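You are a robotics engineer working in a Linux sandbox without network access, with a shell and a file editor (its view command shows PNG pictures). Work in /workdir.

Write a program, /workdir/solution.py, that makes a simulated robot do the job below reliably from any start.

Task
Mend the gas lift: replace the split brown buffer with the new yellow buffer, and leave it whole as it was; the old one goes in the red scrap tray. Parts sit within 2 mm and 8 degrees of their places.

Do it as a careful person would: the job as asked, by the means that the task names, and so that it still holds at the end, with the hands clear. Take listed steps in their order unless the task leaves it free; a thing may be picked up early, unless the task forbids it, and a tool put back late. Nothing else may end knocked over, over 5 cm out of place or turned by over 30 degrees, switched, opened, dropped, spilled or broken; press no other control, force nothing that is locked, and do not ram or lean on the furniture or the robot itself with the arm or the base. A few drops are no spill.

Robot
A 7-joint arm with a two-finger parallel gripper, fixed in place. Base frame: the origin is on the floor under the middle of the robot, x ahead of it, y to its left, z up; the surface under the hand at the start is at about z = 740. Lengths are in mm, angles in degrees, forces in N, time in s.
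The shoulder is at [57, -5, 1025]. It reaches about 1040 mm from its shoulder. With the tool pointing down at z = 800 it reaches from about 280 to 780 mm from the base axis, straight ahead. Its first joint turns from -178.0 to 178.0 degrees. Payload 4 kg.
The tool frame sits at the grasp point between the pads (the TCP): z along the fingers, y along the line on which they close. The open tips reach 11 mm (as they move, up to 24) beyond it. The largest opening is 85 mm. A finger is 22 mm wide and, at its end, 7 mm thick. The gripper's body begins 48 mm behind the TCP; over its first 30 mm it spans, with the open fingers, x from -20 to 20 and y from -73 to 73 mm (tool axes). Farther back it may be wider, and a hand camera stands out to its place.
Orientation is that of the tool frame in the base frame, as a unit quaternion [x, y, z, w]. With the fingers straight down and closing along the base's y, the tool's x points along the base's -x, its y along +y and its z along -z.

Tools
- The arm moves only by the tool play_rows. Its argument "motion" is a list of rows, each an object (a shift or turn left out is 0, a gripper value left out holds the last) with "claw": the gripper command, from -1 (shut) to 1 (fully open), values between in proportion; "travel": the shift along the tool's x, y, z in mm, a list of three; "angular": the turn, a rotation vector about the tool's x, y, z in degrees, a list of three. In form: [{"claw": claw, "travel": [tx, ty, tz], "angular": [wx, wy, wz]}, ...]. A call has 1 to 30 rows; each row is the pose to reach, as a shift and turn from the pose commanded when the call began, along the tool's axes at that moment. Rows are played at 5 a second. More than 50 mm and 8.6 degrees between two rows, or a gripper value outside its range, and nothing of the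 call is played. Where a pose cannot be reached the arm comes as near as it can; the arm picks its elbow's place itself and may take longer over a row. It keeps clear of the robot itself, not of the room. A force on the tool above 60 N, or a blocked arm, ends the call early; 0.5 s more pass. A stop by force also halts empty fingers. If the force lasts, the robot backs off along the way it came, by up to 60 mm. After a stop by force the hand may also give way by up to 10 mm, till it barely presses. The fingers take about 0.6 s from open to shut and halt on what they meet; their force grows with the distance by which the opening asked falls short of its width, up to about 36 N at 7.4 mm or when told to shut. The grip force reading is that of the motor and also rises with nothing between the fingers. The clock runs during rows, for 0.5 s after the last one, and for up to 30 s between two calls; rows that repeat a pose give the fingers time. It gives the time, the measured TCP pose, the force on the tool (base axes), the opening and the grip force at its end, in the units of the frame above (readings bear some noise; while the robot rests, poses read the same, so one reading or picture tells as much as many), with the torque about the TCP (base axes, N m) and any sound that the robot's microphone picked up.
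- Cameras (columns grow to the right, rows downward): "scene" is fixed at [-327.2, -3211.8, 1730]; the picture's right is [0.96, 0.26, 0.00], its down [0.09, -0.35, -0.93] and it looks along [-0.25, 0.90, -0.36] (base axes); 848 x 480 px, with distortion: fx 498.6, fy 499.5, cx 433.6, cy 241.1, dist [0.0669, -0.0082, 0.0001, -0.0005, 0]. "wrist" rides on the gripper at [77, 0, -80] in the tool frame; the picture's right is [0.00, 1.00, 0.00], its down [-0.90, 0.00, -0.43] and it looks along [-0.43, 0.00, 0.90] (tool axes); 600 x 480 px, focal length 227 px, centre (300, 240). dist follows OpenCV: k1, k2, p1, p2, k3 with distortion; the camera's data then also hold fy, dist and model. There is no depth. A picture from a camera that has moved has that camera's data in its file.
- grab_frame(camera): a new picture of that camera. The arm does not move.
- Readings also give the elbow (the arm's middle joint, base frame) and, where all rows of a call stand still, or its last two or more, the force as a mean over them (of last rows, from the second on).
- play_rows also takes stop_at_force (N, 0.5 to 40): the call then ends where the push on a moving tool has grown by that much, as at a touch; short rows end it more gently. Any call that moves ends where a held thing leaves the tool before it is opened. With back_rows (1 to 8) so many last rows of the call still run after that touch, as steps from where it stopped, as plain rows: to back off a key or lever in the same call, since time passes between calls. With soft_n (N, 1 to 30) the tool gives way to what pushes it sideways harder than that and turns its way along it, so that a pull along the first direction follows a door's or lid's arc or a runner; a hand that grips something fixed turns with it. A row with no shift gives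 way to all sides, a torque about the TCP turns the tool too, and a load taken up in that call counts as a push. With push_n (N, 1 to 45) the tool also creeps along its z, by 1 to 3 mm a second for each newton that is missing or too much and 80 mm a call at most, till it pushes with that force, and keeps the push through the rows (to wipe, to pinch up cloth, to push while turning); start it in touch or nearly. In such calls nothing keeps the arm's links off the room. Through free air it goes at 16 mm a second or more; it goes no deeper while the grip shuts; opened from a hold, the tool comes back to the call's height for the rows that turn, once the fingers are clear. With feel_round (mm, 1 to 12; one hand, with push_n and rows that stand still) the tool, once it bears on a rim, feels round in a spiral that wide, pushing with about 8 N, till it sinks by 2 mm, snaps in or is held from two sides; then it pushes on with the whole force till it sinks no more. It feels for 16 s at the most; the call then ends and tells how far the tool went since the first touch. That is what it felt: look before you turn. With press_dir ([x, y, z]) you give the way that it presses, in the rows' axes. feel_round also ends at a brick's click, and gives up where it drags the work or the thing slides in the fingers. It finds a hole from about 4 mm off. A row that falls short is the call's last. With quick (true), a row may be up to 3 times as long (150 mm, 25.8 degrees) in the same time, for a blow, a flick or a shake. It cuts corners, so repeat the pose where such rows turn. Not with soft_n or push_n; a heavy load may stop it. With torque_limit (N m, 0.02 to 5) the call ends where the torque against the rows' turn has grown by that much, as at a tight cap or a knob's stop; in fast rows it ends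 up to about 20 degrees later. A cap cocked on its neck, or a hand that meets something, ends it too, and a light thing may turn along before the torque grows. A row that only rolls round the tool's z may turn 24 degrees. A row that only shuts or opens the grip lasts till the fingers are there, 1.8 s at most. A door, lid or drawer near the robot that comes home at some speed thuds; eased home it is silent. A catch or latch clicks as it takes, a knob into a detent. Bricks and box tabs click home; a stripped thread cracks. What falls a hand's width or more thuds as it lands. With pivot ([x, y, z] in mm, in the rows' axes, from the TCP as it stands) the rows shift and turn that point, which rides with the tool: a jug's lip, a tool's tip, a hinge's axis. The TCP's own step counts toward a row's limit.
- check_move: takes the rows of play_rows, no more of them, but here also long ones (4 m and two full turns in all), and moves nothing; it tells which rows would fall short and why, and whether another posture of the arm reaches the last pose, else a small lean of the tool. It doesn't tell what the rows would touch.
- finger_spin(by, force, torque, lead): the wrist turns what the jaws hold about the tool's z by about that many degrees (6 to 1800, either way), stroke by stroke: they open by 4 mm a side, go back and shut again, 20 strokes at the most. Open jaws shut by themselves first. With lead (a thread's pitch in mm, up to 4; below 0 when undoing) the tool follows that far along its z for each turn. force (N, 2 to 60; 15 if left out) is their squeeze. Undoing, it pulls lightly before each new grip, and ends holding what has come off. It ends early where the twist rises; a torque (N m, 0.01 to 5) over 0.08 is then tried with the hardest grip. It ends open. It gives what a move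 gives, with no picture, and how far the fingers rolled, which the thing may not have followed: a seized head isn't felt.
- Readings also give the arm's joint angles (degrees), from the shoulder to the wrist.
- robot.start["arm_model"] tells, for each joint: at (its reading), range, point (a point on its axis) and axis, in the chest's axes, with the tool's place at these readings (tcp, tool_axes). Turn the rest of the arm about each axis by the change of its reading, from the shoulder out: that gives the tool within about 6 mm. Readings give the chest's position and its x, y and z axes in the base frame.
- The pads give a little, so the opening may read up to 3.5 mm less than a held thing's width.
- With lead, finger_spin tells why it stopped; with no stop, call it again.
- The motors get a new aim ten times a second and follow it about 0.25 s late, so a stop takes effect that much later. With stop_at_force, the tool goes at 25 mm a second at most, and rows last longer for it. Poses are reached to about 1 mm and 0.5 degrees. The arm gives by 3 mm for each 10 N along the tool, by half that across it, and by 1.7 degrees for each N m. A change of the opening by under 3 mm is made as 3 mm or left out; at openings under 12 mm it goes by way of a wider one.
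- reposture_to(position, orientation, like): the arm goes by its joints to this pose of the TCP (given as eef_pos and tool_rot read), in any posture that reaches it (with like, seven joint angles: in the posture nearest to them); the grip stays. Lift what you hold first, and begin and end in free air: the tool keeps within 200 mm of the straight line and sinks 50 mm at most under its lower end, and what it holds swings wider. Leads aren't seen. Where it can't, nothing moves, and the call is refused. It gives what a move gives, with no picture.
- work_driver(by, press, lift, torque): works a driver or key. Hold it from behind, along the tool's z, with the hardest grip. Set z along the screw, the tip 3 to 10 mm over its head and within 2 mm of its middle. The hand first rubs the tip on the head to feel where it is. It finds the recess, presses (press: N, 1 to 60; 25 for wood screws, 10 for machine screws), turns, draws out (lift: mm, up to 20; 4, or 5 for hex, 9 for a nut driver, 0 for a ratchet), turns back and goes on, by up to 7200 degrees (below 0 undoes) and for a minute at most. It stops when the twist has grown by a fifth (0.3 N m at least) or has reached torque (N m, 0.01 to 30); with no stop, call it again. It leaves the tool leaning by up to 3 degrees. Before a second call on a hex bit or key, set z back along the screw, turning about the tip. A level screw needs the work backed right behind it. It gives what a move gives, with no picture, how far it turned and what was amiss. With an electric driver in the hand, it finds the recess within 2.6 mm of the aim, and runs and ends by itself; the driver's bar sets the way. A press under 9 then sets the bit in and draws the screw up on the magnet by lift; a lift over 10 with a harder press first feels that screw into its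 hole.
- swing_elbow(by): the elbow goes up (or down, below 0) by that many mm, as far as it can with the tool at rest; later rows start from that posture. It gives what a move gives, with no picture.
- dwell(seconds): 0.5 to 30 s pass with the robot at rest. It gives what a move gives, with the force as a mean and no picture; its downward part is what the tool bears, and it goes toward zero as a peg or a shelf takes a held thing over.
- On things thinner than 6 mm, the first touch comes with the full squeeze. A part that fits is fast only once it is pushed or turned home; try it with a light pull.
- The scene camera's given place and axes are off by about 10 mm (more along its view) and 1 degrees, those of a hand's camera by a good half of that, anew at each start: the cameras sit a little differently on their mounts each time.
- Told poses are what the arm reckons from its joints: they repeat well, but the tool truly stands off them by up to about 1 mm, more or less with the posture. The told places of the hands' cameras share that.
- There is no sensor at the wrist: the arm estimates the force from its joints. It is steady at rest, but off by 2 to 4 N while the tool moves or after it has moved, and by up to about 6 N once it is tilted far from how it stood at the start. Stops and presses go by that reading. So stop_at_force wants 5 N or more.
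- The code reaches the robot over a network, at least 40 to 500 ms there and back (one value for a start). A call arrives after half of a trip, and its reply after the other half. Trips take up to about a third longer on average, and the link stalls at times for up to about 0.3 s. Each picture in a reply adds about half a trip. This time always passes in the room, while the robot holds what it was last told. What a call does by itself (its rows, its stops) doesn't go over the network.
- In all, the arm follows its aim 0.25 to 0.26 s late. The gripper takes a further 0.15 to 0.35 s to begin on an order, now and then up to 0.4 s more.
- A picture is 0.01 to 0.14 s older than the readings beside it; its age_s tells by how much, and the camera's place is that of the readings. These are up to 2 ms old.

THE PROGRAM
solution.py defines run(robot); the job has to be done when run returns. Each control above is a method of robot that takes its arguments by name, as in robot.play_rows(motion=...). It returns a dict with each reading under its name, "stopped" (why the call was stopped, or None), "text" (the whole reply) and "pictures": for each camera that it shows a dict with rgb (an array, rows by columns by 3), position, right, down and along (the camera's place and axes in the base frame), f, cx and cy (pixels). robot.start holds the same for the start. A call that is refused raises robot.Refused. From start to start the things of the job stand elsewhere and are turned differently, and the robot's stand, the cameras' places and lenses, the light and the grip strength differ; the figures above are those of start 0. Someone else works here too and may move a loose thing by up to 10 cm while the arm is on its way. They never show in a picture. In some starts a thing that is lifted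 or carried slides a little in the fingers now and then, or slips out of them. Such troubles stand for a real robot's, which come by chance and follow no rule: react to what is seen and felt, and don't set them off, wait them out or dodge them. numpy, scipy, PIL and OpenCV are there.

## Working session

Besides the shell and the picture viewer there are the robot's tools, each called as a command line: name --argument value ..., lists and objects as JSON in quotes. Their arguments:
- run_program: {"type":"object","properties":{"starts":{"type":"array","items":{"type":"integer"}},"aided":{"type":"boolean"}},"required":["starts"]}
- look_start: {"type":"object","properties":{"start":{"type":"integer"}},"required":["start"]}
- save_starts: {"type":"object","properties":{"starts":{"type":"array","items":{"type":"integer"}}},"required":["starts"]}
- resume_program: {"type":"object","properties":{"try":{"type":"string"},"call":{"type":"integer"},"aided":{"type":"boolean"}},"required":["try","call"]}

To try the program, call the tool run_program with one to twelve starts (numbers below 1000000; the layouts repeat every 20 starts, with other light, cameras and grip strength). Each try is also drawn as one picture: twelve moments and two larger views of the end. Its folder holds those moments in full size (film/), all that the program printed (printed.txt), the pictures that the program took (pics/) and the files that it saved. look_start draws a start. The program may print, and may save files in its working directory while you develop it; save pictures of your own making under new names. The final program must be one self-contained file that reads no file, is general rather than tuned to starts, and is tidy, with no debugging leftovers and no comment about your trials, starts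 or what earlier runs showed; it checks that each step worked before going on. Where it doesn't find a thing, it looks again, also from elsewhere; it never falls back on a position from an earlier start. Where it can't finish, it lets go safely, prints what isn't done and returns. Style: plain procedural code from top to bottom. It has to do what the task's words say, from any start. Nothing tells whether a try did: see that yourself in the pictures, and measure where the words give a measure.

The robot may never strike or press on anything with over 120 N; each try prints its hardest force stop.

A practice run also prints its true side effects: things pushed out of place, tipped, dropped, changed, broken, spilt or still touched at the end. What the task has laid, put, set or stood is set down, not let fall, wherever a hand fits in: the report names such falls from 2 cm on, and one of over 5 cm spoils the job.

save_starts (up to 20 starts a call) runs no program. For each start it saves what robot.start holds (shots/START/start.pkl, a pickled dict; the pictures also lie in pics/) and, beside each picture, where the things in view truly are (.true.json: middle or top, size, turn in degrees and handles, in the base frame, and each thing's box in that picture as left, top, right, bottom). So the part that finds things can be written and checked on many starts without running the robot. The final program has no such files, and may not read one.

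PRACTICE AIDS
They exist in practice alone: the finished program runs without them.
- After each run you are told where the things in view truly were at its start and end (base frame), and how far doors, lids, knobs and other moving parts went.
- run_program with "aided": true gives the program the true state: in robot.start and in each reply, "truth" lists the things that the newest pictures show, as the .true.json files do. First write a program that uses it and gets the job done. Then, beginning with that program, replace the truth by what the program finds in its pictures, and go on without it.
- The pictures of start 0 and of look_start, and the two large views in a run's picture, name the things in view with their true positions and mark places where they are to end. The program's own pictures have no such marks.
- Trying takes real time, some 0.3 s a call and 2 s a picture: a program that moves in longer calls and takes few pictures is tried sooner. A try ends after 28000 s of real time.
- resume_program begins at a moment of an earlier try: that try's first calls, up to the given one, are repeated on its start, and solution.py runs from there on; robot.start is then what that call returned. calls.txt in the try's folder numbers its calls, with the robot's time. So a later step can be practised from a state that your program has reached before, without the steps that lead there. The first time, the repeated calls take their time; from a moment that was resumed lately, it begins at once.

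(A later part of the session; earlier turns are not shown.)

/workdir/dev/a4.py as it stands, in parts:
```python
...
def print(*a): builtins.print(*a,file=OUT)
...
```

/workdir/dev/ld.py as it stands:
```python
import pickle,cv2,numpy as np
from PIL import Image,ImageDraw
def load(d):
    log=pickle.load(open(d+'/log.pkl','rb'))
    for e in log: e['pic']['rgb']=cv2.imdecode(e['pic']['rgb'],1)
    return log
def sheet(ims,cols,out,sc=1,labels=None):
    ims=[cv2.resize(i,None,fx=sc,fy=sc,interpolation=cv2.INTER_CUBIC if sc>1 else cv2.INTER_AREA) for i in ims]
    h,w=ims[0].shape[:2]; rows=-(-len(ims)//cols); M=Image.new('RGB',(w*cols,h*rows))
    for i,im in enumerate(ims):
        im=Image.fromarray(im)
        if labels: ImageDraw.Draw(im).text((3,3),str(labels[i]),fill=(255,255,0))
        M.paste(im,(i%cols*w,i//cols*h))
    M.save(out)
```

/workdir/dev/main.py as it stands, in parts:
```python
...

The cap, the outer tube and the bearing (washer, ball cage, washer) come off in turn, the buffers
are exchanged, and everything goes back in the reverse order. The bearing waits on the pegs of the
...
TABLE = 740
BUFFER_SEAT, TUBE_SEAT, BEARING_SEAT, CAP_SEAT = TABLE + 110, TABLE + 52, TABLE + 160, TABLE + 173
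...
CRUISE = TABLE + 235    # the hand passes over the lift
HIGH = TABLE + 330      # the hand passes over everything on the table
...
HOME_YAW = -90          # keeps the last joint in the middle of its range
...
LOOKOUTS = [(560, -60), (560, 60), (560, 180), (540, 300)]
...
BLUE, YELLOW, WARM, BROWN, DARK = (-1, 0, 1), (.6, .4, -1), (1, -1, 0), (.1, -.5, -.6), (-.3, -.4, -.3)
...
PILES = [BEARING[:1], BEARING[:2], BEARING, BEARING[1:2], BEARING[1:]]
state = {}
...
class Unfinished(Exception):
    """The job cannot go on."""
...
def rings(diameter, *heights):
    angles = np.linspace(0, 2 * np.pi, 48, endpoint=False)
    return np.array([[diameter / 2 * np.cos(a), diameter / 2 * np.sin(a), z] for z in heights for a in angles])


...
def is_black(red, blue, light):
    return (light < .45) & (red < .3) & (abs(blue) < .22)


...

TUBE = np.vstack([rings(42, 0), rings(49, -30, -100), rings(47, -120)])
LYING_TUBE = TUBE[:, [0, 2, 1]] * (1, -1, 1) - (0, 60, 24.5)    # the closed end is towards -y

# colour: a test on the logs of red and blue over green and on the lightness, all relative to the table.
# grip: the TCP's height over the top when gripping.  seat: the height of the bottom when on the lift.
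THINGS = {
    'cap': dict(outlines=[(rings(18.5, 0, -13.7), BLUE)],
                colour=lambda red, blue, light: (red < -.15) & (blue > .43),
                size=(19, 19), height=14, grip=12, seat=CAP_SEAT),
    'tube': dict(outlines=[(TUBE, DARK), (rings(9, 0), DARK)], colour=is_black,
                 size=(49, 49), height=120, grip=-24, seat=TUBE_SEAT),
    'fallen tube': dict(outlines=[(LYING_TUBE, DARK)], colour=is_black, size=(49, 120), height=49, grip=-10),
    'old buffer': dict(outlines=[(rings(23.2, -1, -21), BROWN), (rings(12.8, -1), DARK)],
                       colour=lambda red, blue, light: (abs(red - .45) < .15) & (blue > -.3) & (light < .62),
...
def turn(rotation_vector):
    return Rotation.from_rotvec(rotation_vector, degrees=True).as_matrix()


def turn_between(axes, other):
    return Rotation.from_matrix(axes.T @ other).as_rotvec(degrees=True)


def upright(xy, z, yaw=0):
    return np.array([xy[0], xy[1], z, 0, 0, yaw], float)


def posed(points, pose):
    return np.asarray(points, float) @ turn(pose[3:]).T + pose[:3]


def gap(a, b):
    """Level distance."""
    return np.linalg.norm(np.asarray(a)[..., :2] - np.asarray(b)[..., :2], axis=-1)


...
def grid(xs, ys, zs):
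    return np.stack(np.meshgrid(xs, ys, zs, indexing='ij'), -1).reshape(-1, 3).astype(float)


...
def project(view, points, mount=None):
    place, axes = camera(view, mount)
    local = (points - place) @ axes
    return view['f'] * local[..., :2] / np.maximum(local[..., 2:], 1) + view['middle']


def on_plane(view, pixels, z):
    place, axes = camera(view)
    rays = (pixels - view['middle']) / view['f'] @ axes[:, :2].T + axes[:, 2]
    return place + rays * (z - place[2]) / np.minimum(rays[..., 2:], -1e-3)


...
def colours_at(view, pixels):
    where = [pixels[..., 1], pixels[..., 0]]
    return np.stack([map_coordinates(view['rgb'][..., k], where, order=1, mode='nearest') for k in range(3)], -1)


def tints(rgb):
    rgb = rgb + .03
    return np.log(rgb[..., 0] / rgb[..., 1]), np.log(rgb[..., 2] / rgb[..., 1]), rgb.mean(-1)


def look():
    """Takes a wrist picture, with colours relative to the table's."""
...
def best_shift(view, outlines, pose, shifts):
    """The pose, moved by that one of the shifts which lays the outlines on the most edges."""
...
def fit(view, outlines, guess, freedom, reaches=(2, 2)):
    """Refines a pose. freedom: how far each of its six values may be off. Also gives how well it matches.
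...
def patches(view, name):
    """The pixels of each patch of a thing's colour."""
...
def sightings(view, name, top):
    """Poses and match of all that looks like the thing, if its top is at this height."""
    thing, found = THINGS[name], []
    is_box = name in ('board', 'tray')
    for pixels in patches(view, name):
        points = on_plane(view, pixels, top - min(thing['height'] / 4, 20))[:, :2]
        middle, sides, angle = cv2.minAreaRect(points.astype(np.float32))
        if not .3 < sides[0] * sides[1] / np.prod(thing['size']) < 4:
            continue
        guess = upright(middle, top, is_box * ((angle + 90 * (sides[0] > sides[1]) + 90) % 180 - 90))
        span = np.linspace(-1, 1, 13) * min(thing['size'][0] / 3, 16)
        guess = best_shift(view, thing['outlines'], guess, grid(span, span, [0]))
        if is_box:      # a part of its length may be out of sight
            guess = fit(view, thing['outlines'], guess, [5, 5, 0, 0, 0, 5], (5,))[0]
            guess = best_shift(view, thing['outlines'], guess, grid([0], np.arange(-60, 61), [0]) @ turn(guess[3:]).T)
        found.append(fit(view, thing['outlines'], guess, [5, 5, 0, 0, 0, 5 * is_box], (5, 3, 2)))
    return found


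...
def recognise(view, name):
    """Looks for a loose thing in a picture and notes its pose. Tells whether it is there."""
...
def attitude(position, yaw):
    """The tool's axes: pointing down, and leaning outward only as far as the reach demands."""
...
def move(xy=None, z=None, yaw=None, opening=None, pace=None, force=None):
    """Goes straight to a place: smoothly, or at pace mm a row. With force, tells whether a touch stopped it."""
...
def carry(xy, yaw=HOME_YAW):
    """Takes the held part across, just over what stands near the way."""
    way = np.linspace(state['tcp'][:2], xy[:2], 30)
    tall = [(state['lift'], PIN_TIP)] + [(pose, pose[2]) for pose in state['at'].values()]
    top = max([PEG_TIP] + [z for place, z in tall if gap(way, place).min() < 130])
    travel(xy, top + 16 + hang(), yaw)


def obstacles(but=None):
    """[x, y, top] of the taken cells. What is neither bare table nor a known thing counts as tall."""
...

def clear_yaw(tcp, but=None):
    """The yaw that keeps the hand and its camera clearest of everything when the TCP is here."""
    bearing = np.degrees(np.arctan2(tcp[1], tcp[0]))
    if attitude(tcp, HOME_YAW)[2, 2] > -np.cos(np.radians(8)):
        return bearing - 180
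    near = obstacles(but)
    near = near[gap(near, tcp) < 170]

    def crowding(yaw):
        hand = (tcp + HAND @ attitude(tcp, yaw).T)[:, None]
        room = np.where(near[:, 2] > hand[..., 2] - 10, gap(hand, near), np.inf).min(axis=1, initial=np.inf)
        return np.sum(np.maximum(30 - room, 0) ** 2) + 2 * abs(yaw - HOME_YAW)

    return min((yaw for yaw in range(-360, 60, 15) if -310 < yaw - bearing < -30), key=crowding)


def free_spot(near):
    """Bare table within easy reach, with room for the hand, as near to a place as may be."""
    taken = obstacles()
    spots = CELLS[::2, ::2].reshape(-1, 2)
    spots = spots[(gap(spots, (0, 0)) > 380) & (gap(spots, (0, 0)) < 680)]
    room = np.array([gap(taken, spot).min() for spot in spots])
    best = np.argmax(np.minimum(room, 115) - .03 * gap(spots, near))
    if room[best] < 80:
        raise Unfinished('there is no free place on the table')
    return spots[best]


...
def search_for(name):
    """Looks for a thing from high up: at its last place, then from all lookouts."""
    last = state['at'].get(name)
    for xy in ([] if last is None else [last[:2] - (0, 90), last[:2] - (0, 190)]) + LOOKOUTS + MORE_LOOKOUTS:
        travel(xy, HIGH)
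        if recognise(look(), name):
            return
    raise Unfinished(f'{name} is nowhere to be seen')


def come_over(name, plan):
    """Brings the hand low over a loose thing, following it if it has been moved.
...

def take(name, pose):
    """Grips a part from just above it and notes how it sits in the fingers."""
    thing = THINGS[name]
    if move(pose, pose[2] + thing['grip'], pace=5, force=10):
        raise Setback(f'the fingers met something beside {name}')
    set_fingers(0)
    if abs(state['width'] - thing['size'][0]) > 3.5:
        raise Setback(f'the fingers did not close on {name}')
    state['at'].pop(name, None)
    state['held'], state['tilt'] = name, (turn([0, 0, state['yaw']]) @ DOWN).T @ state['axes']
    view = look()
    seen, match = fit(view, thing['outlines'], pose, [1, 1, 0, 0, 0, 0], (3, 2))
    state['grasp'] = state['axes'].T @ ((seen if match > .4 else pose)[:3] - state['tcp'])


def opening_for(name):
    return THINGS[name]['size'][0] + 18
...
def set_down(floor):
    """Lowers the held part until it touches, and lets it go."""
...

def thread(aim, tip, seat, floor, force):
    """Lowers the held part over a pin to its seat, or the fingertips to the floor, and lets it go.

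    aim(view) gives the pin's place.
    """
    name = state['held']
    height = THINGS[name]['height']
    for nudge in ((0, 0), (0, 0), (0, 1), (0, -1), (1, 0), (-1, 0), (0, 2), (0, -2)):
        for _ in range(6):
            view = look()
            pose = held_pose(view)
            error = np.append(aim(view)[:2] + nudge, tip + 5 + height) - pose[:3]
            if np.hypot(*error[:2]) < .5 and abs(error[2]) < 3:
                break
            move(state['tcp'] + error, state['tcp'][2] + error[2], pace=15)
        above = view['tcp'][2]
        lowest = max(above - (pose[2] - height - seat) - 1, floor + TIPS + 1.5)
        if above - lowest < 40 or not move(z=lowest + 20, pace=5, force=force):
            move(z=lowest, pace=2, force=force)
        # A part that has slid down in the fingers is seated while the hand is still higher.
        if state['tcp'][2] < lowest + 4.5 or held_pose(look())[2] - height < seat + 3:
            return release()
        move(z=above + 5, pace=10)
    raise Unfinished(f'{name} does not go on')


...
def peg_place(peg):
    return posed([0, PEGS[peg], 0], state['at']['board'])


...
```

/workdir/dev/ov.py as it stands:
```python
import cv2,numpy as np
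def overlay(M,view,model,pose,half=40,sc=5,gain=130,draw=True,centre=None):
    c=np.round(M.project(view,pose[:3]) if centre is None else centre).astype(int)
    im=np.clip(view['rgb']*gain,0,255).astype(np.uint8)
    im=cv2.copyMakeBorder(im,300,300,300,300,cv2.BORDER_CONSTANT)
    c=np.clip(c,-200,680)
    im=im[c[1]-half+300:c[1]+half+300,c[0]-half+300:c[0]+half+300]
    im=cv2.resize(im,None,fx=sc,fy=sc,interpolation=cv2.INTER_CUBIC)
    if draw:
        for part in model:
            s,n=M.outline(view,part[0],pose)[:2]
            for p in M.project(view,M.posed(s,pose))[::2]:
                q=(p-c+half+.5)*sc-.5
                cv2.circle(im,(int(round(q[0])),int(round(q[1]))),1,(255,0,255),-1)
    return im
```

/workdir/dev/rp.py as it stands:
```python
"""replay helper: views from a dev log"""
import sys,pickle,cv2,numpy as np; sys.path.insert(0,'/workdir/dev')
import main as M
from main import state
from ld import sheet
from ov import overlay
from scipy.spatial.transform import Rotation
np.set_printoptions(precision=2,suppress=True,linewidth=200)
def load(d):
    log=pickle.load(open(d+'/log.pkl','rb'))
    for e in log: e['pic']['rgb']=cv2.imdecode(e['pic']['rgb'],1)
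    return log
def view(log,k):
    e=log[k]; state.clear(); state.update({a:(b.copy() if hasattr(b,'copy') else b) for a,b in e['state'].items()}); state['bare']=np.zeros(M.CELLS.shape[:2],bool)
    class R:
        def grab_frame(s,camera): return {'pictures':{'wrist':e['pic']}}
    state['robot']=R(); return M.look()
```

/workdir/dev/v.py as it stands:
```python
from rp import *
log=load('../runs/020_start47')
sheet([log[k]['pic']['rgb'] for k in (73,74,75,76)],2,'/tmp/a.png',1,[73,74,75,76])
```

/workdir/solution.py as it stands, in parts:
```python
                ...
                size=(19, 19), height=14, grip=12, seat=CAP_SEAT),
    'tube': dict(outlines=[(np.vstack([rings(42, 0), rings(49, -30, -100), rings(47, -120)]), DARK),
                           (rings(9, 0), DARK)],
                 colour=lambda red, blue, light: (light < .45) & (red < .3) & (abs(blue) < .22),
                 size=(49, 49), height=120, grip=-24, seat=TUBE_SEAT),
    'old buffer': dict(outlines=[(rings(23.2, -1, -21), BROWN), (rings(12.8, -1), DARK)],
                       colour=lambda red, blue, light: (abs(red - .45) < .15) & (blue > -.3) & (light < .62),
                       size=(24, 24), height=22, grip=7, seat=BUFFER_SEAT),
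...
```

```bash
cd /workdir && grep -h -i -E 'slipped|left the tool' runs/*/printed.txt | cut -c1-200 | head; grep -l -E 'left the tool' runs/*/log.txt runs/*/printed.txt; grep -B3 -A2 -h "thud" runs/020_start51/log.txt | cut -c1-200; grep -n 'thread' runs/020_start49/log.txt | sed -n 1,30p | cut -c1-200
```

```text
touch 170.2 [555.2, 149.9, 952.5] F [0.5, -0.5, 1.6] w 0.0 g 24.2 stopped in row 4: the held thing left the tool; the commanded pose is now the measured one {'heard': 'thud'} [('washer', [0.8, 0.1, -5
move 243.5 [410.6, 370.7, 982.9] F [0.6, 2.2, -0.8] w 38.8 g 0.0 stopped in row 4: the held thing left the tool; the commanded pose is now the measured one  [('r tube', [0.4, 2.3, -182.9], 0)]
move 203.5 [672.5, 275.6, 780.8] F [-0.7, -0.7, 4.2] w 33.5 g 8.1 stopped in row 4: the held thing left the tool; the commanded pose is now the measured one {'out of reach, approached as far as the ar
move 199.7 [411.5, 319.2, 991.6] F [-0.8, 0.0, -0.4] w 6.6 g 2.7 stopped in row 5: the held thing left the tool; the commanded pose is now the measured one  [('r tube', [-0.5, 0.8, -190.6], 1)]
!! Setback tube slipped out of the fingers
!! Setback tube slipped out of the fingers
!! Setback tube slipped out of the fingers
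runs/014_start8/log.txt
runs/020_start47/log.txt
runs/020_start49/log.txt
runs/020_start8/log.txt
runs/007_start7/printed.txt
runs/013_start1/printed.txt
runs/013_start4/printed.txt
runs/013_start8/printed.txt
   > held_pose ('tube', [524.61, 370.62, 903.51], 'grasp', [-0.13, -0.13, 24.22], [0.7])
   > recognise ('board', True, [524.71, 370.45, 754.0, 0.0, 0.0, -0.01], [0.51])
  take_tube_off/thread_on_peg/thread/move 110.6 [526.2, 370.8, 850.2] F [-1.2, 0.2, 4.8] w 48.7 g 22.7  
  take_tube_off/thread_on_peg/thread/release/set_fingers 112.4 [526.1, 370.8, 850.2] F [-1.3, 0.3, 3.7] w 67.6 g 0.1  {'heard': 'thud'}
  take_tube_off 114.2 [526.1, 370.8, 850.2] F [-1.2, 0.3, 3.6] w 67.6 g 0.1  
  park_tube/fetch/set_fingers 115.1 [526.1, 370.7, 850.2] F [-1.3, 0.3, 3.7] w 67.6 g 0.1  
65:  thread_on_peg/come_over_peg/come_over/carry/travel/move 87.6 [576.1, 371.0, 1035.1] F [-2.7, -0.6, -3.2] w 48.8 g 33.3  
66:PIC 16 take_tube_off/thread_on_peg/come_over_peg/come_over
68:  take_tube_off/thread_on_peg/come_over_peg/come_over/move 89.5 [575.0, 370.2, 889.8] F [-3.6, 0.4, -3.4] w 48.8 g 33.0  
69:PIC 17 take_tube_off/thread_on_peg/come_over_peg/come_over
71:PIC 18 take_tube_off/thread_on_peg/thread
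74:  take_tube_off/thread_on_peg/thread/move 90.7 [575.0, 369.5, 879.6] F [-1.7, -0.2, -3.1] w 48.8 g 32.9  
75:PIC 19 take_tube_off/thread_on_peg/thread
78:  take_tube_off/thread_on_peg/thread/move 94.8 [575.4, 369.6, 854.2] F [-2.1, -0.4, -0.9] w 48.8 g 32.0 stopped in row 16: the force on the tool changed by as much  
79:PIC 20 take_tube_off/thread_on_peg/thread
81:  take_tube_off/thread_on_peg/thread/release/set_fingers 96.3 [575.5, 369.6, 854.4] F [-2.5, -0.5, 1.2] w 67.2 g 0.1  {'heard': 'thud'}
116:  thread_on_peg/come_over_peg/come_over/carry/travel/move 130.3 [606.2, 149.3, 962.6] F [-1.1, -0.3, -1.3] w 23.6 g 32.6  
117:  thread_on_peg/come_over_peg/come_over/carry/travel/move 132.9 [574.4, 424.6, 963.8] F [-1.0, -1.4, -0.8] w 23.6 g 33.1  
118:PIC 27 take_bearing_off/park_pile/thread_on_peg/come_over_peg/come_over
120:  take_bearing_off/park_pile/thread_on_peg/come_over_peg/come_over/move 134.5 [575.8, 422.3, 863.4] F [-2.0, -0.6, -2.2] w 23.6 g 32.9  
121:PIC 28 take_bearing_off/park_pile/thread_on_peg/come_over_peg/come_over
123:PIC 29 take_bearing_off/park_pile/thread_on_peg/thread
126:  take_bearing_off/park_pile/thread_on_peg/thread/move 136.6 [575.3, 421.7, 798.6] F [-2.9, -0.3, -0.1] w 23.6 g 32.3  
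127:PIC 30 take_bearing_off/park_pile/thread_on_peg/thread
130:  take_bearing_off/park_pile/thread_on_peg/thread/move 137.8 [576.0, 421.1, 798.2] F [-2.9, 0.6, 0.0] w 23.6 g 32.3  
131:PIC 31 take_bearing_off/park_pile/thread_on_peg/thread
134:  take_bearing_off/park_pile/thread_on_peg/thread/move 140.0 [576.3, 421.2, 793.4] F [-1.9, -0.2, 1.0] w 23.6 g 32.7 stopped in row 6: the force on the tool changed by as much a 
135:PIC 32 take_bearing_off/park_pile/thread_on_peg/thread
137:  take_bearing_off/park_pile/thread_on_peg/thread/move 141.0 [576.1, 420.7, 802.6] F [-3.9, 0.6, -0.7] w 23.6 g 32.7  
138:PIC 33 take_bearing_off/park_pile/thread_on_peg/thread
141:  take_bearing_off/park_pile/thread_on_peg/thread/move 142.1 [575.1, 421.4, 798.3] F [-3.3, 0.2, -0.3] w 23.6 g 32.6  
142:PIC 34 take_bearing_off/park_pile/thread_on_peg/thread
145:  take_bearing_off/park_pile/thread_on_peg/thread/move 143.2 [576.3, 421.0, 798.7] F [-3.8, 0.5, 0.0] w 23.6 g 33.2  
146:PIC 35 take_bearing_off/park_pile/thread_on_peg/thread
149:  take_bearing_off/park_pile/thread_on_peg/thread/move 144.4 [576.2, 421.1, 798.8] F [-3.7, 0.5, 0.0] w 23.6 g 33.1  
150:PIC 36 take_bearing_off/park_pile/thread_on_peg/thread
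```

```bash
cd /workdir/dev && cat > t8.py <<'E'
from rp import *
views=[]
for d,k0 in (('020_start47',75),('020_start49',77)):
    log=load('../runs/'+d)
    for k in range(k0,len(log)):
        t=[o for o in (log[k]['truth'] or []) if o['name']=='outer tube']
        if t: views.append((d,k,view(log,k),dict(state),t[0]))
print(views[0][4],views[-1][4])
for L,D,E in ((58,49,44),(57,48,44),(57,47,44),(56,47,42),(58,47,44)):
    ol=[(np.vstack([M.rings(E,-L,L),M.rings(D,-35,35)])[:,[0,2,1]]-(0,0,24.5),M.DARK)]
    print(L,D,E); out=[]
    for d,k,v,st,t in views:
        state.update(st); res=[]
        for px in M.patches(v,'fallen tube'):
            pts=M.on_plane(v,px,765)[:,:2]; mid,sides,ang=cv2.minAreaRect(pts.astype(np.float32))
            if not .3<sides[0]*sides[1]/(49*120)<4: continue
            g=M.upright(mid,789,(ang+90*(sides[0]>sides[1])+90)%180-90)
            sp=np.linspace(-16,16,13); g=M.best_shift(v,ol,g,M.grid(sp,sp,[0]))
            g=M.fit(v,ol,g,[5,5,0,0,0,5],(5,))[0]
            g=M.best_shift(v,ol,g,M.grid([0],np.arange(-60,61),[0])@M.turn(g[3:]).T)
            p,m=M.fit(v,ol,g,[5,5,5,3,3,5],(5,3,2)); res.append((m,p))
        res.sort(key=lambda r:-r[0])
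        if res and res[0][0]>.3: out.append(f"{d[-2:]}:{k} {res[0][0]:.2f} {(M.posed([0,0,-24.5],res[0][1])-t['centre']).round()} {res[0][1][3:].round()}")
    print('\n'.join('   '+' | '.join(out[i:i+3]) for i in range(0,len(out),3)))
E
python t8.py
```

```text
{'name': 'outer tube', 'centre': [395.0, 371.0, 765.0], 'size': [50.0, 50.0, 120.0], 'yaw': 36.0, 'tilt': 90, 'foot_top_z': [737.0, 793.0]} {'name': 'outer tube', 'centre': [531.0, 405.0, 772.0], 'size': [50.0, 50.0, 120.0], 'yaw': -79.0, 'tilt': 82, 'foot_top_z': [734.0, 810.0]}
58 49 44
   47:75 0.32 [ 371. -126.   19.] [ 1. 15. 92.] | 47:81 0.55 [-2.  4. -1.] [-17.  16.  36.] | 47:82 0.90 [ -7.   4. -13.] [-2.  1. 37.]
   47:83 0.98 [-1.  3. -1.] [  0. -12.  38.] | 47:84 0.78 [ -4.  10. -15.] [-3. -0. 37.] | 49:77 0.85 [-2. -0.  3.] [ 11.   5. -77.]
   49:78 0.83 [-0. -1. -1.] [  7.   4. -77.] | 49:79 0.51 [-1. -1.  1.] [  7.  -6. -77.] | 49:82 0.46 [-1. -2.  4.] [ -1. -11. -77.]
   49:83 0.90 [-2. -2.  2.] [  9.   5. -76.] | 49:84 0.90 [-2. -1.  3.] [-31. -38. -75.] | 49:85 0.68 [ 1.  0. -5.] [  4.  -7. -77.]
57 48 44
   47:75 0.33 [ 389. -128.   -2.] [-0.  7. 93.] | 47:81 0.55 [-2.  3. -2.] [-9. -1. 38.] | 47:82 0.91 [-5.  5. -7.] [-2. -0. 37.]
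   47:83 0.99 [-1.  5.  4.] [ -1. -11.  38.] | 47:84 0.78 [-3.  8. -8.] [-5. -1. 36.] | 49:77 0.88 [-3.  0.  7.] [ 11.   7. -77.]
   49:78 0.89 [-1. -1.  3.] [  2.   1. -77.] | 49:79 0.54 [-4. -4. 10.] [  7.  -2. -76.] | 49:83 0.96 [-1. -2.  8.] [  9.   5. -76.]
   49:84 0.92 [-3.  1.  9.] [ 13.  15. -78.] | 49:85 0.68 [-1. -2.  3.] [  9.  -4. -77.]
57 47 44
   47:75 0.37 [ 386. -128.    2.] [ 9.  0. 92.] | 47:81 0.52 [1. 2. 4.] [-12.  -1.  38.] | 47:82 0.93 [-4.  4. -4.] [-1. -1. 37.]
   47:83 1.00 [-1.  4.  3.] [-3. -0. 37.] | 47:84 0.55 [-3.  7.  2.] [-16.  -0.  35.] | 49:77 0.92 [-2.  0.  6.] [  1.  -2. -78.]
   49:78 0.93 [-2. -1.  5.] [  0.  -2. -77.] | 49:79 0.47 [ 1. -2.  5.] [-10.   2. -73.] | 49:82 0.47 [ -6.   1. -11.] [  3.  -1. -75.]
   49:83 0.97 [-2. -2.  7.] [  1.  -2. -77.] | 49:84 0.92 [-3.  1.  8.] [ -2.  -2. -79.] | 49:85 0.59 [-4. -5. 11.] [ -1.  -0. -75.]
56 47 42
   47:75 0.30 [ 387. -128.    0.] [ 1.  2. 93.] | 47:76 0.33 [ 390. -128.   -7.] [ 1.  1. 93.] | 47:81 0.58 [1. 1. 5.] [-9. -1. 38.]
   47:82 0.92 [-2.  5.  2.] [-1. -0. 37.] | 47:83 0.99 [-0.  7. 12.] [ -1. -11.  38.] | 47:84 0.78 [-2.  6.  0.] [-2. -1. 37.]
   49:77 0.50 [-27.  -5.   5.] [ 14.   1. -75.] | 49:78 0.86 [-3. -2. 12.] [  3.   1. -77.] | 49:79 0.57 [-5. -5. 15.] [  9. -10. -78.]
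   49:82 0.30 [-6. -1. -7.] [  1.  -1. -78.] | 49:83 0.91 [-1. -2. 16.] [ 17.  14. -75.] | 49:84 0.92 [-5.  3. 18.] [-10. -13. -79.]
   49:85 0.66 [-4. -5. 12.] [ 10.  -5. -77.]
58 47 44
   47:81 0.57 [0. 2. 4.] [-13.  -1.  38.] | 47:82 0.86 [-5.  4. -9.] [ 2.  0. 36.] | 47:83 1.00 [-1.  4.  0.] [-6.  0. 38.]
   47:84 0.42 [-4.  8.  0.] [-18.  -1.  34.] | 49:77 0.93 [-1. -1.  2.] [  4.   0. -78.] | 49:78 0.91 [-1. -1.  0.] [  2.  -5. -77.]
   49:79 0.45 [ 2. -2.  5.] [-16.   2. -71.] | 49:83 0.94 [-2. -2.  3.] [  3.  -3. -77.] | 49:84 0.96 [-1. -1.  1.] [ -1.   0. -79.]
   49:85 0.64 [-6. -6. 14.] [ -3.  -4. -75.]
```

```bash
cd /workdir/dev && cp main.py main_v1.py && python - <<'E'
s=open('main.py').read()
def rep(a,b,n=1):
    global s
    assert s.count(a)==n,(a,s.count(a))
    s=s.replace(a,b)
rep('''TUBE = np.vstack([rings(42, 0), rings(49, -30, -100), rings(47, -120)])
LYING_TUBE = TUBE[:, [0, 2, 1]] * (1, -1, 1) - (0, 60, 24.5)    # the closed end is towards -y

''','''def lying(points):
    """Turns rings round the z axis into rings round the axis of a tube that lies along y."""
    return points[:, [0, 2, 1]] - (0, 0, 24.5)


''')
rep('''    'tube': dict(outlines=[(TUBE, DARK), (rings(9, 0), DARK)], colour=is_black,
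                 size=(49, 49), height=120, grip=-24, seat=TUBE_SEAT),
    'fallen tube': dict(outlines=[(LYING_TUBE, DARK)], colour=is_black, size=(49, 120), height=49, grip=-10),
''','''    'tube': dict(outlines=[(np.vstack([rings(42, 0), rings(49, -30, -100), rings(47, -120)]), DARK),
                           (rings(9, 0), DARK)],
                 colour=is_black, size=(49, 49), height=120, grip=-24, seat=TUBE_SEAT),
    'fallen tube': dict(outlines=[(lying(np.vstack([rings(44, -58, 58), rings(47, -35, 35)])), DARK)],
                        colour=is_black, size=(49, 120), height=49, grip=-12, seat=TUBE_SEAT),
''')
rep('''    is_box = name in ('board', 'tray')
''','''    is_long = thing['size'][0] < thing['size'][1]
''')
rep('''is_box * ((angle''','''is_long * ((angle''')
rep('''        if is_box:      # a part''','''        if is_long:     # a part''')
rep('''        found.append(fit(view, thing['outlines'], guess, [5, 5, 0, 0, 0, 5 * is_box], (5, 3, 2)))
''','''        freedom = [5, 5, 5 * (name == 'fallen tube'), 0, 0, 5 * is_long]
        found.append(fit(view, thing['outlines'], guess, freedom, (5, 3, 2)))
''')
rep('''def clear_yaw(tcp, but=None):
    """The yaw that keeps the hand and its camera clearest of everything when the TCP is here."""
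    bearing = np.degrees(np.arctan2(tcp[1], tcp[0]))
    if attitude(tcp, HOME_YAW)[2, 2] > -np.cos(np.radians(8)):
        return bearing - 180
''','''def clear_yaw(tcp, but=None, yaws=None):
    """The yaw that keeps the hand and its camera clearest of everything when the TCP is here."""
    bearing = np.degrees(np.arctan2(tcp[1], tcp[0]))
    if yaws is None:
        leaning = attitude(tcp, HOME_YAW)[2, 2] > -np.cos(np.radians(8))
        yaws = [bearing - 180] if leaning else range(-360, 60, 15)
''')
rep('''for yaw in range(-360, 60, 15) if''','''for yaw in yaws if''')
rep('''def free_spot(near):
    """Bare table within easy reach, with room for the hand, as near to a place as may be."""
    taken = obstacles()
''','''def free_spot(near, slant=0):
    """Bare table within easy reach, near a place, with room for the hand, which may slant along y."""
    taken = obstacles()
    sweep = slant * (taken[:, 2:] - TABLE) * (0, 1)
''')
rep('''    room = np.array([gap(taken, spot).min() for spot in spots])
''','''    room = np.array([gap(np.maximum(abs(taken[:, :2] - spot) - sweep, 0), (0, 0)).min() for spot in spots])
''')
rep('''        if recognise(look(), name):
            return
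    raise Unfinished(f'{name} is nowhere''','''        view = look()
        if recognise(view, name):
            return
        if name == 'tube' and recognise(view, 'fallen tube'):
            return stand_tube_up()
    raise Unfinished(f'{name} is nowhere''')
rep('''def take(name, pose):
    """Grips a part from just above it and notes how it sits in the fingers."""
    thing = THINGS[name]
    if move(pose, pose[2] + thing['grip'], pace=5, force=10):
''','''def take(name, pose, offset=0):
    """Grips a part from just above it and notes how it sits in the fingers."""
    thing = THINGS[name]
    tcp = pose[:3] + (0, 0, thing['grip']) + offset
    if move(tcp, tcp[2], pace=5, force=10):
''')
rep('''def thread(aim, tip''','''def stand_tube_up():
    """Lays the fallen tube on free table with its open end towards +y, takes it aslant and tips it upright."""
    name = 'fallen tube'

    def plan(pose):
        tcp = pose[:3] + (0, 0, THINGS[name]['grip'])
        return tcp, pose[2] + 110, clear_yaw(tcp, name, pose[5] + np.arange(-450, 100, 180))

    state['at'].pop('tube')
    come_over(name, plan)
    # Gripped off its middle, it shows one end to the camera: the closed one is black, the open one white.
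    pose = state['at'][name]
    along = turn(pose[3:])[:, 1]
    side = np.sign(along @ state['axes'][:, 0])
    take(name, pose, 22 * side * along)
    view = look()
    end = project(view, posed(lying(rings(38, 59 * side)), pose))
    closed = np.mean(is_black(*tints(colours_at(view, end)))) > .6
    carry(free_spot(pose, slant=1), HOME_YAW - 180 * closed)
    set_down(TABLE)

    come_over(name, lambda pose: (*plan(pose)[:2], HOME_YAW + pose[5]))
    pose = state['at'][name]
    offset = turn(pose[3:]) @ (0, -27, -5)
    state['tilt'] = turn([0, 45, 0])
    move(pose[:3] + offset, pose[2] + 45)
    take(name, pose, offset)
    move(z=TABLE + 115, pace=15)
    state['held'], state['tilt'] = 'tube', turn([0, -90, 0]) @ state['tilt']
    state['grasp'] += state['axes'].T @ turn(pose[3:]) @ (0, -58, -24.5)
    move()
    set_down(TABLE)
    move(z=CRUISE)


def thread(aim, tip''')
open('main.py','w').write(s)
E
cat > t9.py <<'E'
from rp import *
import glob
for d in sorted(glob.glob('../runs/020_*')):
    log=load(d); v=view(log,len(log)-1); state['bare']=log[-1]['bare']; state['at'].pop('tube',None)
    out=[]
    for near in ((400,380),(600,300),(600,-100)):
        try: out.append(M.free_spot(np.array(near),1).tolist())
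        except M.Unfinished: out.append(None)
    print(d[-8:],state['lift'].round(),out)
E
python t9.py
```

```text
0_start1 [557. 149.] [[380.0, 160.0], [380.0, 160.0], [400.0, 0.0]]
_start40 [556.  51.] [[380.0, -80.0], [380.0, -80.0], [420.0, -140.0]]
_start42 [606.  50.] [[400.0, 80.0], [440.0, 80.0], [460.0, -120.0]]
_start45 [655. 101.] [[420.0, 120.0], [480.0, 120.0], [520.0, -100.0]]
_start46 [656. 151.] [[420.0, 20.0], [480.0, 20.0], [480.0, 20.0]]
_start47 [556. 153.] [[380.0, 60.0], [380.0, 60.0], [400.0, 0.0]]
_start49 [605. 149.] [[340.0, 200.0], [340.0, 200.0], [340.0, 200.0]]
_start51 [555. 151.] [[340.0, 180.0], [340.0, 180.0], [340.0, 180.0]]
_start52 [557.  -2.] [[380.0, 80.0], [380.0, 80.0], [420.0, -180.0]]
_start53 [555.  -0.] [[380.0, 100.0], [380.0, 100.0], [420.0, -180.0]]
_start54 [606. 151.] [[400.0, 180.0], [440.0, 180.0], [440.0, 0.0]]
0_start8 [557.  98.] [[380.0, 100.0], [380.0, 100.0], [620.0, -260.0]]
```

```bash
cd /workdir && cat dev/main.py > solution.py && cat >> solution.py <<'E'

def run(robot):
    state.update({'robot': robot, 'held': None, 'tilt': np.eye(3)})
    start = np.append(LOOKOUTS[0], HIGH)
    state['axes'] = attitude(start, HOME_YAW)
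    reply = robot.reposture_to(position=start.tolist(), like=[-7, 30, 0, 65, 0, 85, 97], orientation=Rotation.from_matrix(state['axes']).as_quat().tolist())
    o=np.array(reply['eef_pos'],float); A=state['axes']; n=0
    for x in (300,340,380,420,480,560,640):
        line=''
        for y in (-300,-200,-100,0,100,200,300,400,500):
            if not 375<np.hypot(x,y)<680: line+=' .'; continue
            rows=[]
            for dy,z,t in ((0,975,0),(0,900,0),(-27,834,45),(-27,772,45),(-27,855,45),(-27,855,20),(-27,855,0),(-27,855,-20),(-27,855,-45),(-27,822,-45),(-27,975,0)):
                p=np.array([x,y+dy,z],float); state['tilt']=turn([0,t,0])
                rows.append(dict(travel=(A.T@(p-o)).tolist(),angular=turn_between(A,attitude(p,-90)).tolist()))
            r=robot.check_move(motion=rows); t=r['text']
            ok='short' not in t or 'no row' in t.lower()
            if n<1 or (not ok and n<5): print(x,y,t[:400]); n+=1
            line+=' '+('o' if ok else 'X')
        print(x,line)
E
```

```text
(no output)
```

run_program --starts '[47]' --aided true

```text
start 47: the program ran to its end; ended at 13 s after 49 calls; force stops 0; side effects: none; picture: runs/021_start47/film.png
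truly, at the start (base frame, mm): yellow buffer middle [405.0, 73.0, 751.0], turned -37.0 degrees; outer tube middle [556.0, 150.0, 852.0], turned -90.0 degrees; retaining cap middle [556.0, 150.0, 920.0], turned -90.0 degrees; scrap top [604.0, -99.0, 744.0], turned -160.0 degrees
truly, at the end (base frame, mm): yellow buffer middle [405.0, 73.0, 751.0], turned -37.0 degrees; outer tube middle [556.0, 150.0, 852.0], turned -90.0 degrees; scrap top [604.0, -99.0, 744.0], turned -160.0 degrees; red scrap tray middle [604.0, -99.0, 757.0], turned -160.0 degrees
300 -300 every row is in reach
300 500 would fall short: row 9, 10 (row 9: joint 6 at its end (1 is at the shoulder); short by 1.0 mm and 3.0 degrees; another posture of the arm reaches the last pose)
300  o . . . . . o o X
340  o o . . . o o o o
380  o o o o o o o o o
420  o o o o o o o o o
480  o o o o o o o o .
560  o o o o o o o . .
640  . o o o o o . . .
```

```bash
cd /workdir/dev && cat > t10.py <<'E'
from rp import *
import glob,re,pickle
cases=[]
for d in sorted(glob.glob('../runs/019_*')+glob.glob('../runs/020_*')):
    log=load(d); L=open(d+'/log.txt').read().split('\n'); k=-1
    for l in L:
        if l.startswith('PIC'): k=int(l.split()[1])
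        if '> pile_at' in l:
            e=log[k]; v=view(log,k); tag=e['tag']
            if 'lift' in tag: xy,seat,play=state['lift'],900,.5; bm=None
            else:
                b,bm=M.fit(v,M.THINGS['board']['outlines'],state['at']['board'],[5,5,0,0,0,3],(4,2.5,2)); state['at']['board']=b
                peg=int(np.argmin([M.gap(M.peg_place(p),v['tcp']) for p in range(3)])); xy,seat,play=M.peg_place(peg),766,1.5
            tr=sorted([o for o in e['truth'] if ('washer' in o['name'] or 'cage' in o['name']) and M.gap(o['centre'],xy)<10],key=lambda o:o['centre'][2])
            true=''.join('c' if 'cage' in o['name'] else 'w' for o in tr)
            cases.append((d[-7:],k,v,dict(state),xy,seat,play,true,bm,[o['centre'] for o in tr]))
pickle.dump(cases,open('/tmp/cases.pkl','wb'))
E
python t10.py; cat > t11.py <<'E'
from rp import *
from main import *
cases=pickle.load(open('/tmp/cases.pkl','rb'))
for d,k,v,st,xy,seat,play,true,bm,cs in cases:
    state.update(st); span=np.linspace(-play,play,7); out=[]
    if seat==900 and len(sys.argv)>1: continue
    if seat!=900 and len(sys.argv)==1: continue
    for discs in PILES:
        ol=THINGS[discs]['outlines']
        g=best_shift(v,ol,upright(xy,seat+THINGS[discs]['height']),grid(span,span,[0]))
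        p,m=fit(v,ol,g,[play,play,0,0,0,0])
        brass=np.mean(tints(colours_at(v,project(v,posed(rings(21,0)[:25],p))))[1])
        out.append(f"{''.join(x[0] for x in discs)}:{m:.2f} {p[1]-xy[1]:+.1f} {brass:+.2f}")
    print(d[-2:],k,f'{true:3}',None if bm is None else round(bm,2),' | '.join(out))
E
python t11.py x
```

```text
Traceback (most recent call last):
  File "/workdir/dev/t10.py", line 17, in <module>
    pickle.dump(cases,open('/tmp/cases.pkl','wb'))
    ~~~~~~~~~~~^^^^^^^^^^^^^^^^^^^^^^^^^^^^^^^^^^^
AttributeError: Can't get local object 'view.<locals>.R'
Traceback (most recent call last):
  File "/workdir/dev/t11.py", line 3, in <module>
    cases=pickle.load(open('/tmp/cases.pkl','rb'))
EOFError: Ran out of input
```

```bash
cd /workdir/dev && sed -i "s/cases.append((d\[-7:\],k,v,dict(state)/v['rgb']=v['rgb'].astype(np.float16); cases.append((d[-7:],k,v,{a:b for a,b in state.items() if a not in('robot','bare')}/" t10.py && sed -i "s/    state.update(st); span/    v=dict(v,rgb=v['rgb'].astype(np.float32)); state.update(st); span/" t11.py && python t10.py && python t11.py x
```

```text
10 32 wc  0.88 w:0.60 -1.3 -0.52 | wc:0.76 -1.5 -0.54 | wcw:0.53 -1.2 -0.40 | c:0.63 -3.1 -0.49 | cw:0.84 -1.2 -0.58
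10 49 wc  0.91 w:0.56 -1.3 -0.49 | wc:0.72 -1.6 -0.50 | wcw:0.50 -1.2 -0.37 | c:0.63 -3.1 -0.46 | cw:0.76 -1.2 -0.55
10 56 w   0.95 w:0.83 +0.7 +0.09 | wc:0.25 +0.9 +0.09 | wcw:0.47 +0.6 +0.08 | c:0.41 +1.0 +0.09 | cw:0.45 +0.6 +0.09
t3 33 wc  0.89 w:0.51 -1.3 -0.64 | wc:0.83 -1.3 -0.69 | wcw:0.51 -1.0 -0.53 | c:0.69 -2.7 -0.64 | cw:0.83 -1.1 -0.73
t3 51 wc  0.9 w:0.50 -1.0 -0.76 | wc:0.83 -1.3 -0.71 | wcw:0.42 -1.0 -0.57 | c:0.62 -2.6 -0.65 | cw:0.75 -1.1 -0.76
t3 62 w   0.97 w:0.81 -0.0 +0.08 | wc:0.25 +0.2 +0.08 | wcw:0.48 -0.0 +0.07 | c:0.41 +0.3 +0.08 | cw:0.49 +0.0 +0.08
t4 42 wc  0.92 w:0.63 +1.3 -0.71 | wc:0.77 +1.1 -0.63 | wcw:0.54 +1.5 -0.47 | c:0.70 -0.3 -0.58 | cw:0.76 +1.3 -0.67
t4 59 wc  0.9 w:0.60 +1.1 -0.69 | wc:0.83 +0.9 -0.65 | wcw:0.57 +1.4 -0.50 | c:0.66 -0.4 -0.60 | cw:0.80 +1.2 -0.71
t4 66 w   0.94 w:0.85 -1.1 +0.10 | wc:0.27 -0.9 +0.09 | wcw:0.50 -1.2 +0.07 | c:0.40 -0.7 +0.09 | cw:0.52 -1.2 +0.09
t1 44 wc  0.87 w:0.59 -0.6 -0.54 | wc:0.73 -0.9 -0.58 | wcw:0.42 -0.5 -0.46 | c:0.63 -2.3 -0.53 | cw:0.61 -0.6 -0.61
t1 64 wc  0.86 w:0.58 -0.8 -0.53 | wc:0.75 -1.0 -0.57 | wcw:0.51 -0.6 -0.44 | c:0.66 -2.4 -0.51 | cw:0.68 -0.7 -0.61
t1 74 w   0.93 w:0.78 +0.7 +0.09 | wc:0.25 +1.2 +0.09 | wcw:0.46 +0.7 +0.08 | c:0.38 +1.1 +0.09 | cw:0.48 +0.8 +0.08
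40 34 wc  0.8 w:0.52 -1.2 -0.47 | wc:0.69 -1.5 -0.53 | wcw:0.48 -1.0 -0.44 | c:0.60 -3.0 -0.49 | cw:0.72 -1.1 -0.57
40 50 wc  0.86 w:0.51 -0.8 -0.47 | wc:0.70 -1.2 -0.53 | wcw:0.53 -0.6 -0.44 | c:0.64 -2.7 -0.48 | cw:0.73 -0.8 -0.59
40 52 w   0.91 w:0.74 +0.5 +0.09 | wc:0.26 +0.8 +0.10 | wcw:0.47 +0.5 +0.08 | c:0.37 +0.8 +0.10 | cw:0.46 +0.6 +0.10
40 62 wc  0.85 w:0.56 -1.4 -0.44 | wc:0.70 -1.3 -0.53 | wcw:0.48 -0.7 -0.45 | c:0.65 -2.7 -0.49 | cw:0.70 -0.9 -0.58
42 34 wc  0.86 w:0.57 -1.6 -0.65 | wc:0.81 -1.8 -0.61 | wcw:0.50 -1.5 -0.45 | c:0.32 -1.7 -0.71 | cw:0.84 -1.5 -0.66
42 52 wc  0.89 w:0.55 -1.4 -0.68 | wc:0.80 -1.5 -0.67 | wcw:0.63 +0.9 -0.78 | c:0.70 -3.0 -0.61 | cw:0.86 -1.3 -0.72
42 59 w   0.96 w:0.83 -0.3 +0.09 | wc:0.23 -0.1 +0.09 | wcw:0.43 -0.3 +0.07 | c:0.34 +0.4 +0.09 | cw:0.44 -0.3 +0.08
45 49 wc  0.93 w:0.76 -0.7 -0.76 | wc:0.89 +1.1 -0.72 | wcw:0.51 +1.2 -0.52 | c:0.80 -0.4 -0.66 | cw:0.86 +1.3 -0.76
45 69 wc  0.9 w:0.45 -0.1 -0.79 | wc:0.87 +1.2 -0.72 | wcw:0.50 +1.3 -0.55 | c:0.70 -0.3 -0.66 | cw:0.87 +1.4 -0.75
45 77 w   0.95 w:0.87 -0.8 +0.10 | wc:0.25 -0.6 +0.10 | wcw:0.51 -0.8 +0.08 | c:0.42 -0.4 +0.10 | cw:0.51 -0.9 +0.10
46 41 wc  0.89 w:0.66 -1.2 -0.74 | wc:0.90 +0.5 -0.75 | wcw:0.48 +0.7 -0.57 | c:0.80 -1.0 -0.68 | cw:0.80 +0.7 -0.77
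46 58 wc  0.86 w:0.50 -0.7 -0.80 | wc:0.84 +0.4 -0.78 | wcw:0.54 +0.9 -0.62 | c:0.66 -0.9 -0.73 | cw:0.77 +0.6 -0.81
46 60 w   0.99 w:0.91 -1.0 +0.08 | wc:0.28 -0.6 +0.08 | wcw:0.49 -0.9 +0.07 | c:0.46 -0.7 +0.08 | cw:0.53 -0.9 +0.08
47 36 wc  0.86 w:0.57 -1.1 -0.52 | wc:0.63 -1.5 -0.58 | wcw:0.43 -1.0 -0.46 | c:0.56 -3.1 -0.53 | cw:0.62 -1.1 -0.63
47 55 wc  0.84 w:0.59 -1.2 -0.55 | wc:0.67 -1.4 -0.60 | wcw:0.44 -1.0 -0.44 | c:0.56 -2.9 -0.54 | cw:0.67 -1.1 -0.65
47 65 w   0.93 w:0.83 +0.8 +0.09 | wc:0.27 +1.1 +0.09 | wcw:0.51 +0.8 +0.08 | c:0.41 +1.2 +0.09 | cw:0.53 +0.8 +0.09
49 41 wc  0.92 w:0.50 -0.5 -0.71 | wc:0.79 -0.4 -0.71 | wcw:0.59 +1.5 -0.79 | c:0.63 -2.0 -0.64 | cw:0.86 -0.3 -0.74
49 61 wc  0.84 w:0.50 -0.7 -0.76 | wc:0.81 -0.5 -0.75 | wcw:0.55 +1.6 -0.83 | c:0.60 -2.1 -0.70 | cw:0.76 -0.4 -0.77
49 69 w   0.91 w:0.91 -0.8 +0.09 | wc:0.26 -0.5 +0.08 | wcw:0.48 -0.8 +0.07 | c:0.47 -0.4 +0.09 | cw:0.48 +1.9 +0.08
51 30 wc  0.94 w:0.53 -1.5 -0.62 | wc:0.82 -1.7 -0.61 | wcw:0.47 -1.2 -0.51 | c:0.70 -3.1 -0.56 | cw:0.75 -1.4 -0.66
51 46 wc  0.93 w:0.49 -1.4 -0.65 | wc:0.83 -1.8 -0.66 | wcw:0.49 -1.3 -0.54 | c:0.66 -3.1 -0.62 | cw:0.79 -1.4 -0.73
51 53 w   0.98 w:0.82 +0.8 +0.10 | wc:0.27 +1.1 +0.09 | wcw:0.49 +0.8 +0.08 | c:0.41 +1.1 +0.10 | cw:0.50 +0.8 +0.09
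52 30 wc  0.95 w:0.49 -1.0 -0.73 | wc:0.91 -1.1 -0.77 | wcw:0.61 +1.0 -0.82 | c:0.83 -2.6 -0.71 | cw:0.83 -0.9 -0.81
52 46 wc  0.93 w:0.51 -1.5 -0.72 | wc:0.87 -1.2 -0.78 | wcw:0.60 +0.8 -0.85 | c:0.74 -2.7 -0.72 | cw:0.84 -1.1 -0.80
52 52 w   0.99 w:0.92 +0.5 +0.09 | wc:0.28 +0.9 +0.09 | wcw:0.53 +0.5 +0.08 | c:0.47 +0.9 +0.10 | cw:0.55 +0.6 +0.09
53 41 wc  0.92 w:0.53 -1.1 -0.65 | wc:0.81 -1.3 -0.65 | wcw:0.56 +1.0 -0.73 | c:0.73 -2.9 -0.60 | cw:0.90 -1.0 -0.70
53 57 wc  0.91 w:0.57 -1.3 -0.70 | wc:0.85 -1.3 -0.69 | wcw:0.62 +1.1 -0.77 | c:0.79 -2.9 -0.64 | cw:0.89 -1.0 -0.72
53 63 w   0.96 w:0.95 +0.1 +0.08 | wc:0.27 +0.3 +0.08 | wcw:0.48 +0.1 +0.06 | c:0.46 +0.5 +0.08 | cw:0.49 +0.1 +0.08
54 31 wc  0.82 w:0.48 -1.1 -0.79 | wc:0.85 -1.2 -0.82 | wcw:0.53 -1.0 -0.61 | c:0.70 -2.6 -0.79 | cw:0.77 -1.1 -0.85
54 51 wc  0.92 w:0.52 -1.1 -0.77 | wc:0.85 -1.2 -0.79 | wcw:0.51 -0.8 -0.61 | c:0.70 -2.6 -0.76 | cw:0.76 -1.0 -0.82
54 58 w   0.98 w:0.93 +0.4 +0.10 | wc:0.28 +0.7 +0.09 | wcw:0.50 +0.3 +0.09 | c:0.46 +0.8 +0.10 | cw:0.51 +0.4 +0.09
t8 30 wc  0.92 w:0.52 -1.3 -0.61 | wc:0.75 -1.7 -0.62 | wcw:0.56 +0.1 -0.71 | c:0.69 -3.0 -0.58 | cw:0.75 -1.4 -0.68
t8 46 wc  0.9 w:0.61 -1.2 -0.60 | wc:0.73 -1.6 -0.62 | wcw:0.56 -1.1 -0.52 | c:0.69 -3.0 -0.59 | cw:0.86 -1.3 -0.68
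t8 53 w   0.97 w:0.86 +0.4 +0.09 | wc:0.25 +0.7 +0.09 | wcw:0.45 +0.4 +0.08 | c:0.42 +0.8 +0.09 | cw:0.49 +0.4 +0.09
```

```bash
cd /workdir/dev && python t11.py | awk '{k=$3; c[k]++; if (c[k]%3==1) print}' | sort -k3,3 | cut -c1-150
```

```text
10 33     None w:0.15 +0.6 +0.00 | wc:0.08 +1.4 +0.01 | wcw:0.20 -1.0 +0.02 | c:0.10 +1.2 +0.00 | cw:0.15 +0.4 +0.01
40 48     None w:0.20 +2.0 -0.21 | wc:0.10 +2.0 -0.13 | wcw:0.17 +1.5 -0.07 | c:0.11 +2.1 -0.18 | cw:0.11 -0.3 -0.05
45 50     None w:0.19 +0.6 -0.01 | wc:0.13 +1.3 +0.00 | wcw:0.28 +1.0 +0.01 | c:0.13 +1.3 -0.01 | cw:0.21 +1.3 +0.00
46 56     None w:0.14 +1.3 -0.17 | wc:0.09 +1.4 -0.09 | wcw:0.13 -0.2 +0.01 | c:0.11 +1.8 -0.17 | cw:0.15 +1.0 -0.07
49 42     None w:0.25 +1.7 -0.02 | wc:0.11 +1.8 -0.01 | wcw:0.18 +1.1 -0.00 | c:0.10 +2.0 -0.02 | cw:0.19 +1.7 -0.01
51 44     None w:0.15 +1.8 -0.22 | wc:0.09 +1.8 -0.12 | wcw:0.13 +0.9 -0.04 | c:0.11 +1.5 -0.16 | cw:0.15 +1.5 -0.11
53 42     None w:0.12 +0.8 -0.02 | wc:0.08 -0.7 -0.00 | wcw:0.17 -0.9 -0.00 | c:0.09 +1.0 -0.02 | cw:0.13 -0.7 -0.00
54 49     None w:0.17 +1.6 -0.17 | wc:0.07 +1.4 -0.09 | wcw:0.15 +0.3 +0.01 | c:0.12 +1.9 -0.16 | cw:0.10 -0.5 -0.01
t1 45     None w:0.16 +0.9 -0.02 | wc:0.08 +0.9 -0.01 | wcw:0.16 +0.7 -0.00 | c:0.11 +0.9 -0.01 | cw:0.16 +0.6 -0.01
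t3 49     None w:0.14 +0.4 -0.18 | wc:0.06 +0.1 -0.10 | wcw:0.18 +0.9 -0.09 | c:0.08 +0.6 -0.16 | cw:0.15 +0.3 -0.11
40 60 w   None w:0.87 +0.3 +0.08 | wc:0.31 +0.7 +0.09 | wcw:0.57 +0.3 +0.09 | c:0.44 +0.6 +0.08 | cw:0.56 +0.4 +0.10
10 25 wc  None w:0.59 -0.1 -0.45 | wc:0.85 -0.2 -0.55 | wcw:0.56 +0.1 -0.35 | c:0.77 -1.8 -0.50 | cw:0.79 +0.1 -0.60
42 24 wc  None w:0.52 -0.0 -0.56 | wc:0.67 -0.2 -0.66 | wcw:0.58 +0.2 -0.46 | c:0.61 -1.7 -0.58 | cw:0.70 +0.1 -0.74
45 75 wc  None w:0.51 -0.3 -0.62 | wc:0.67 -0.5 -0.70 | wcw:0.59 -0.2 -0.49 | c:0.64 -1.8 -0.65 | cw:0.70 -0.3 -0.75
47 63 wc  None w:0.57 +0.3 -0.45 | wc:0.77 +0.1 -0.53 | wcw:0.54 +0.5 -0.37 | c:0.78 -1.5 -0.47 | cw:0.82 +0.5 -0.60
51 24 wc  None w:0.58 +0.3 -0.55 | wc:0.86 +0.0 -0.71 | wcw:0.63 +0.3 -0.53 | c:0.64 -1.3 -0.69 | cw:0.88 +0.3 -0.76
52 50 wc  None w:0.49 -0.7 -0.75 | wc:0.78 -0.7 -0.80 | wcw:0.59 -0.6 -0.58 | c:0.53 -1.9 -0.78 | cw:0.78 -0.6 -0.84
54 25 wc  None w:0.59 -0.3 -0.64 | wc:0.81 -0.6 -0.84 | wcw:0.64 -0.2 -0.64 | c:0.57 -1.9 -0.83 | cw:0.88 -0.4 -0.88
t1 38 wc  None w:0.55 +0.0 -0.42 | wc:0.81 -0.3 -0.54 | wcw:0.59 +0.2 -0.41 | c:0.74 -1.6 -0.49 | cw:0.82 +0.1 -0.60
t3 60 wc  None w:0.53 +0.1 -0.63 | wc:0.86 -0.1 -0.67 | wcw:0.61 +0.4 -0.53 | c:0.71 -1.3 -0.64 | cw:0.86 +0.2 -0.73
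t8 51 wc  None w:0.55 +0.0 -0.56 | wc:0.80 -0.3 -0.63 | wcw:0.59 +0.1 -0.49 | c:0.80 -1.6 -0.60 | cw:0.87 +0.1 -0.69
10 61 wcw None w:0.54 +0.1 -0.10 | wc:0.37 +0.3 +0.04 | wcw:0.92 -0.2 +0.10 | c:0.33 +0.2 -0.07 | cw:0.57 -0.3 +0.07
47 70 wcw None w:0.56 +0.1 -0.10 | wc:0.38 +0.2 +0.03 | wcw:0.81 -0.5 +0.09 | c:0.32 +0.2 -0.09 | cw:0.44 -0.7 +0.07
52 56 wcw None w:0.49 -0.2 -0.04 | wc:0.29 +0.1 +0.08 | wcw:0.86 -0.3 +0.10 | c:0.28 -0.1 +0.02 | cw:0.51 -0.5 +0.09
t1 78 wcw None w:0.59 +0.3 -0.08 | wc:0.35 +0.4 +0.04 | wcw:0.89 -0.3 +0.08 | c:0.29 +0.4 -0.07 | cw:0.44 -0.4 +0.07
t8 57 wcw None w:0.58 +0.0 -0.05 | wc:0.33 +0.2 +0.06 | wcw:1.00 -0.2 +0.09 | c:0.30 +0.2 -0.02 | cw:0.62 -0.1 +0.07
40 86 wwc None w:0.61 +0.5 -0.17 | wc:0.75 -1.3 -0.41 | wcw:0.98 +0.6 -0.49 | c:0.64 -2.6 -0.38 | cw:0.74 -0.9 -0.46
```

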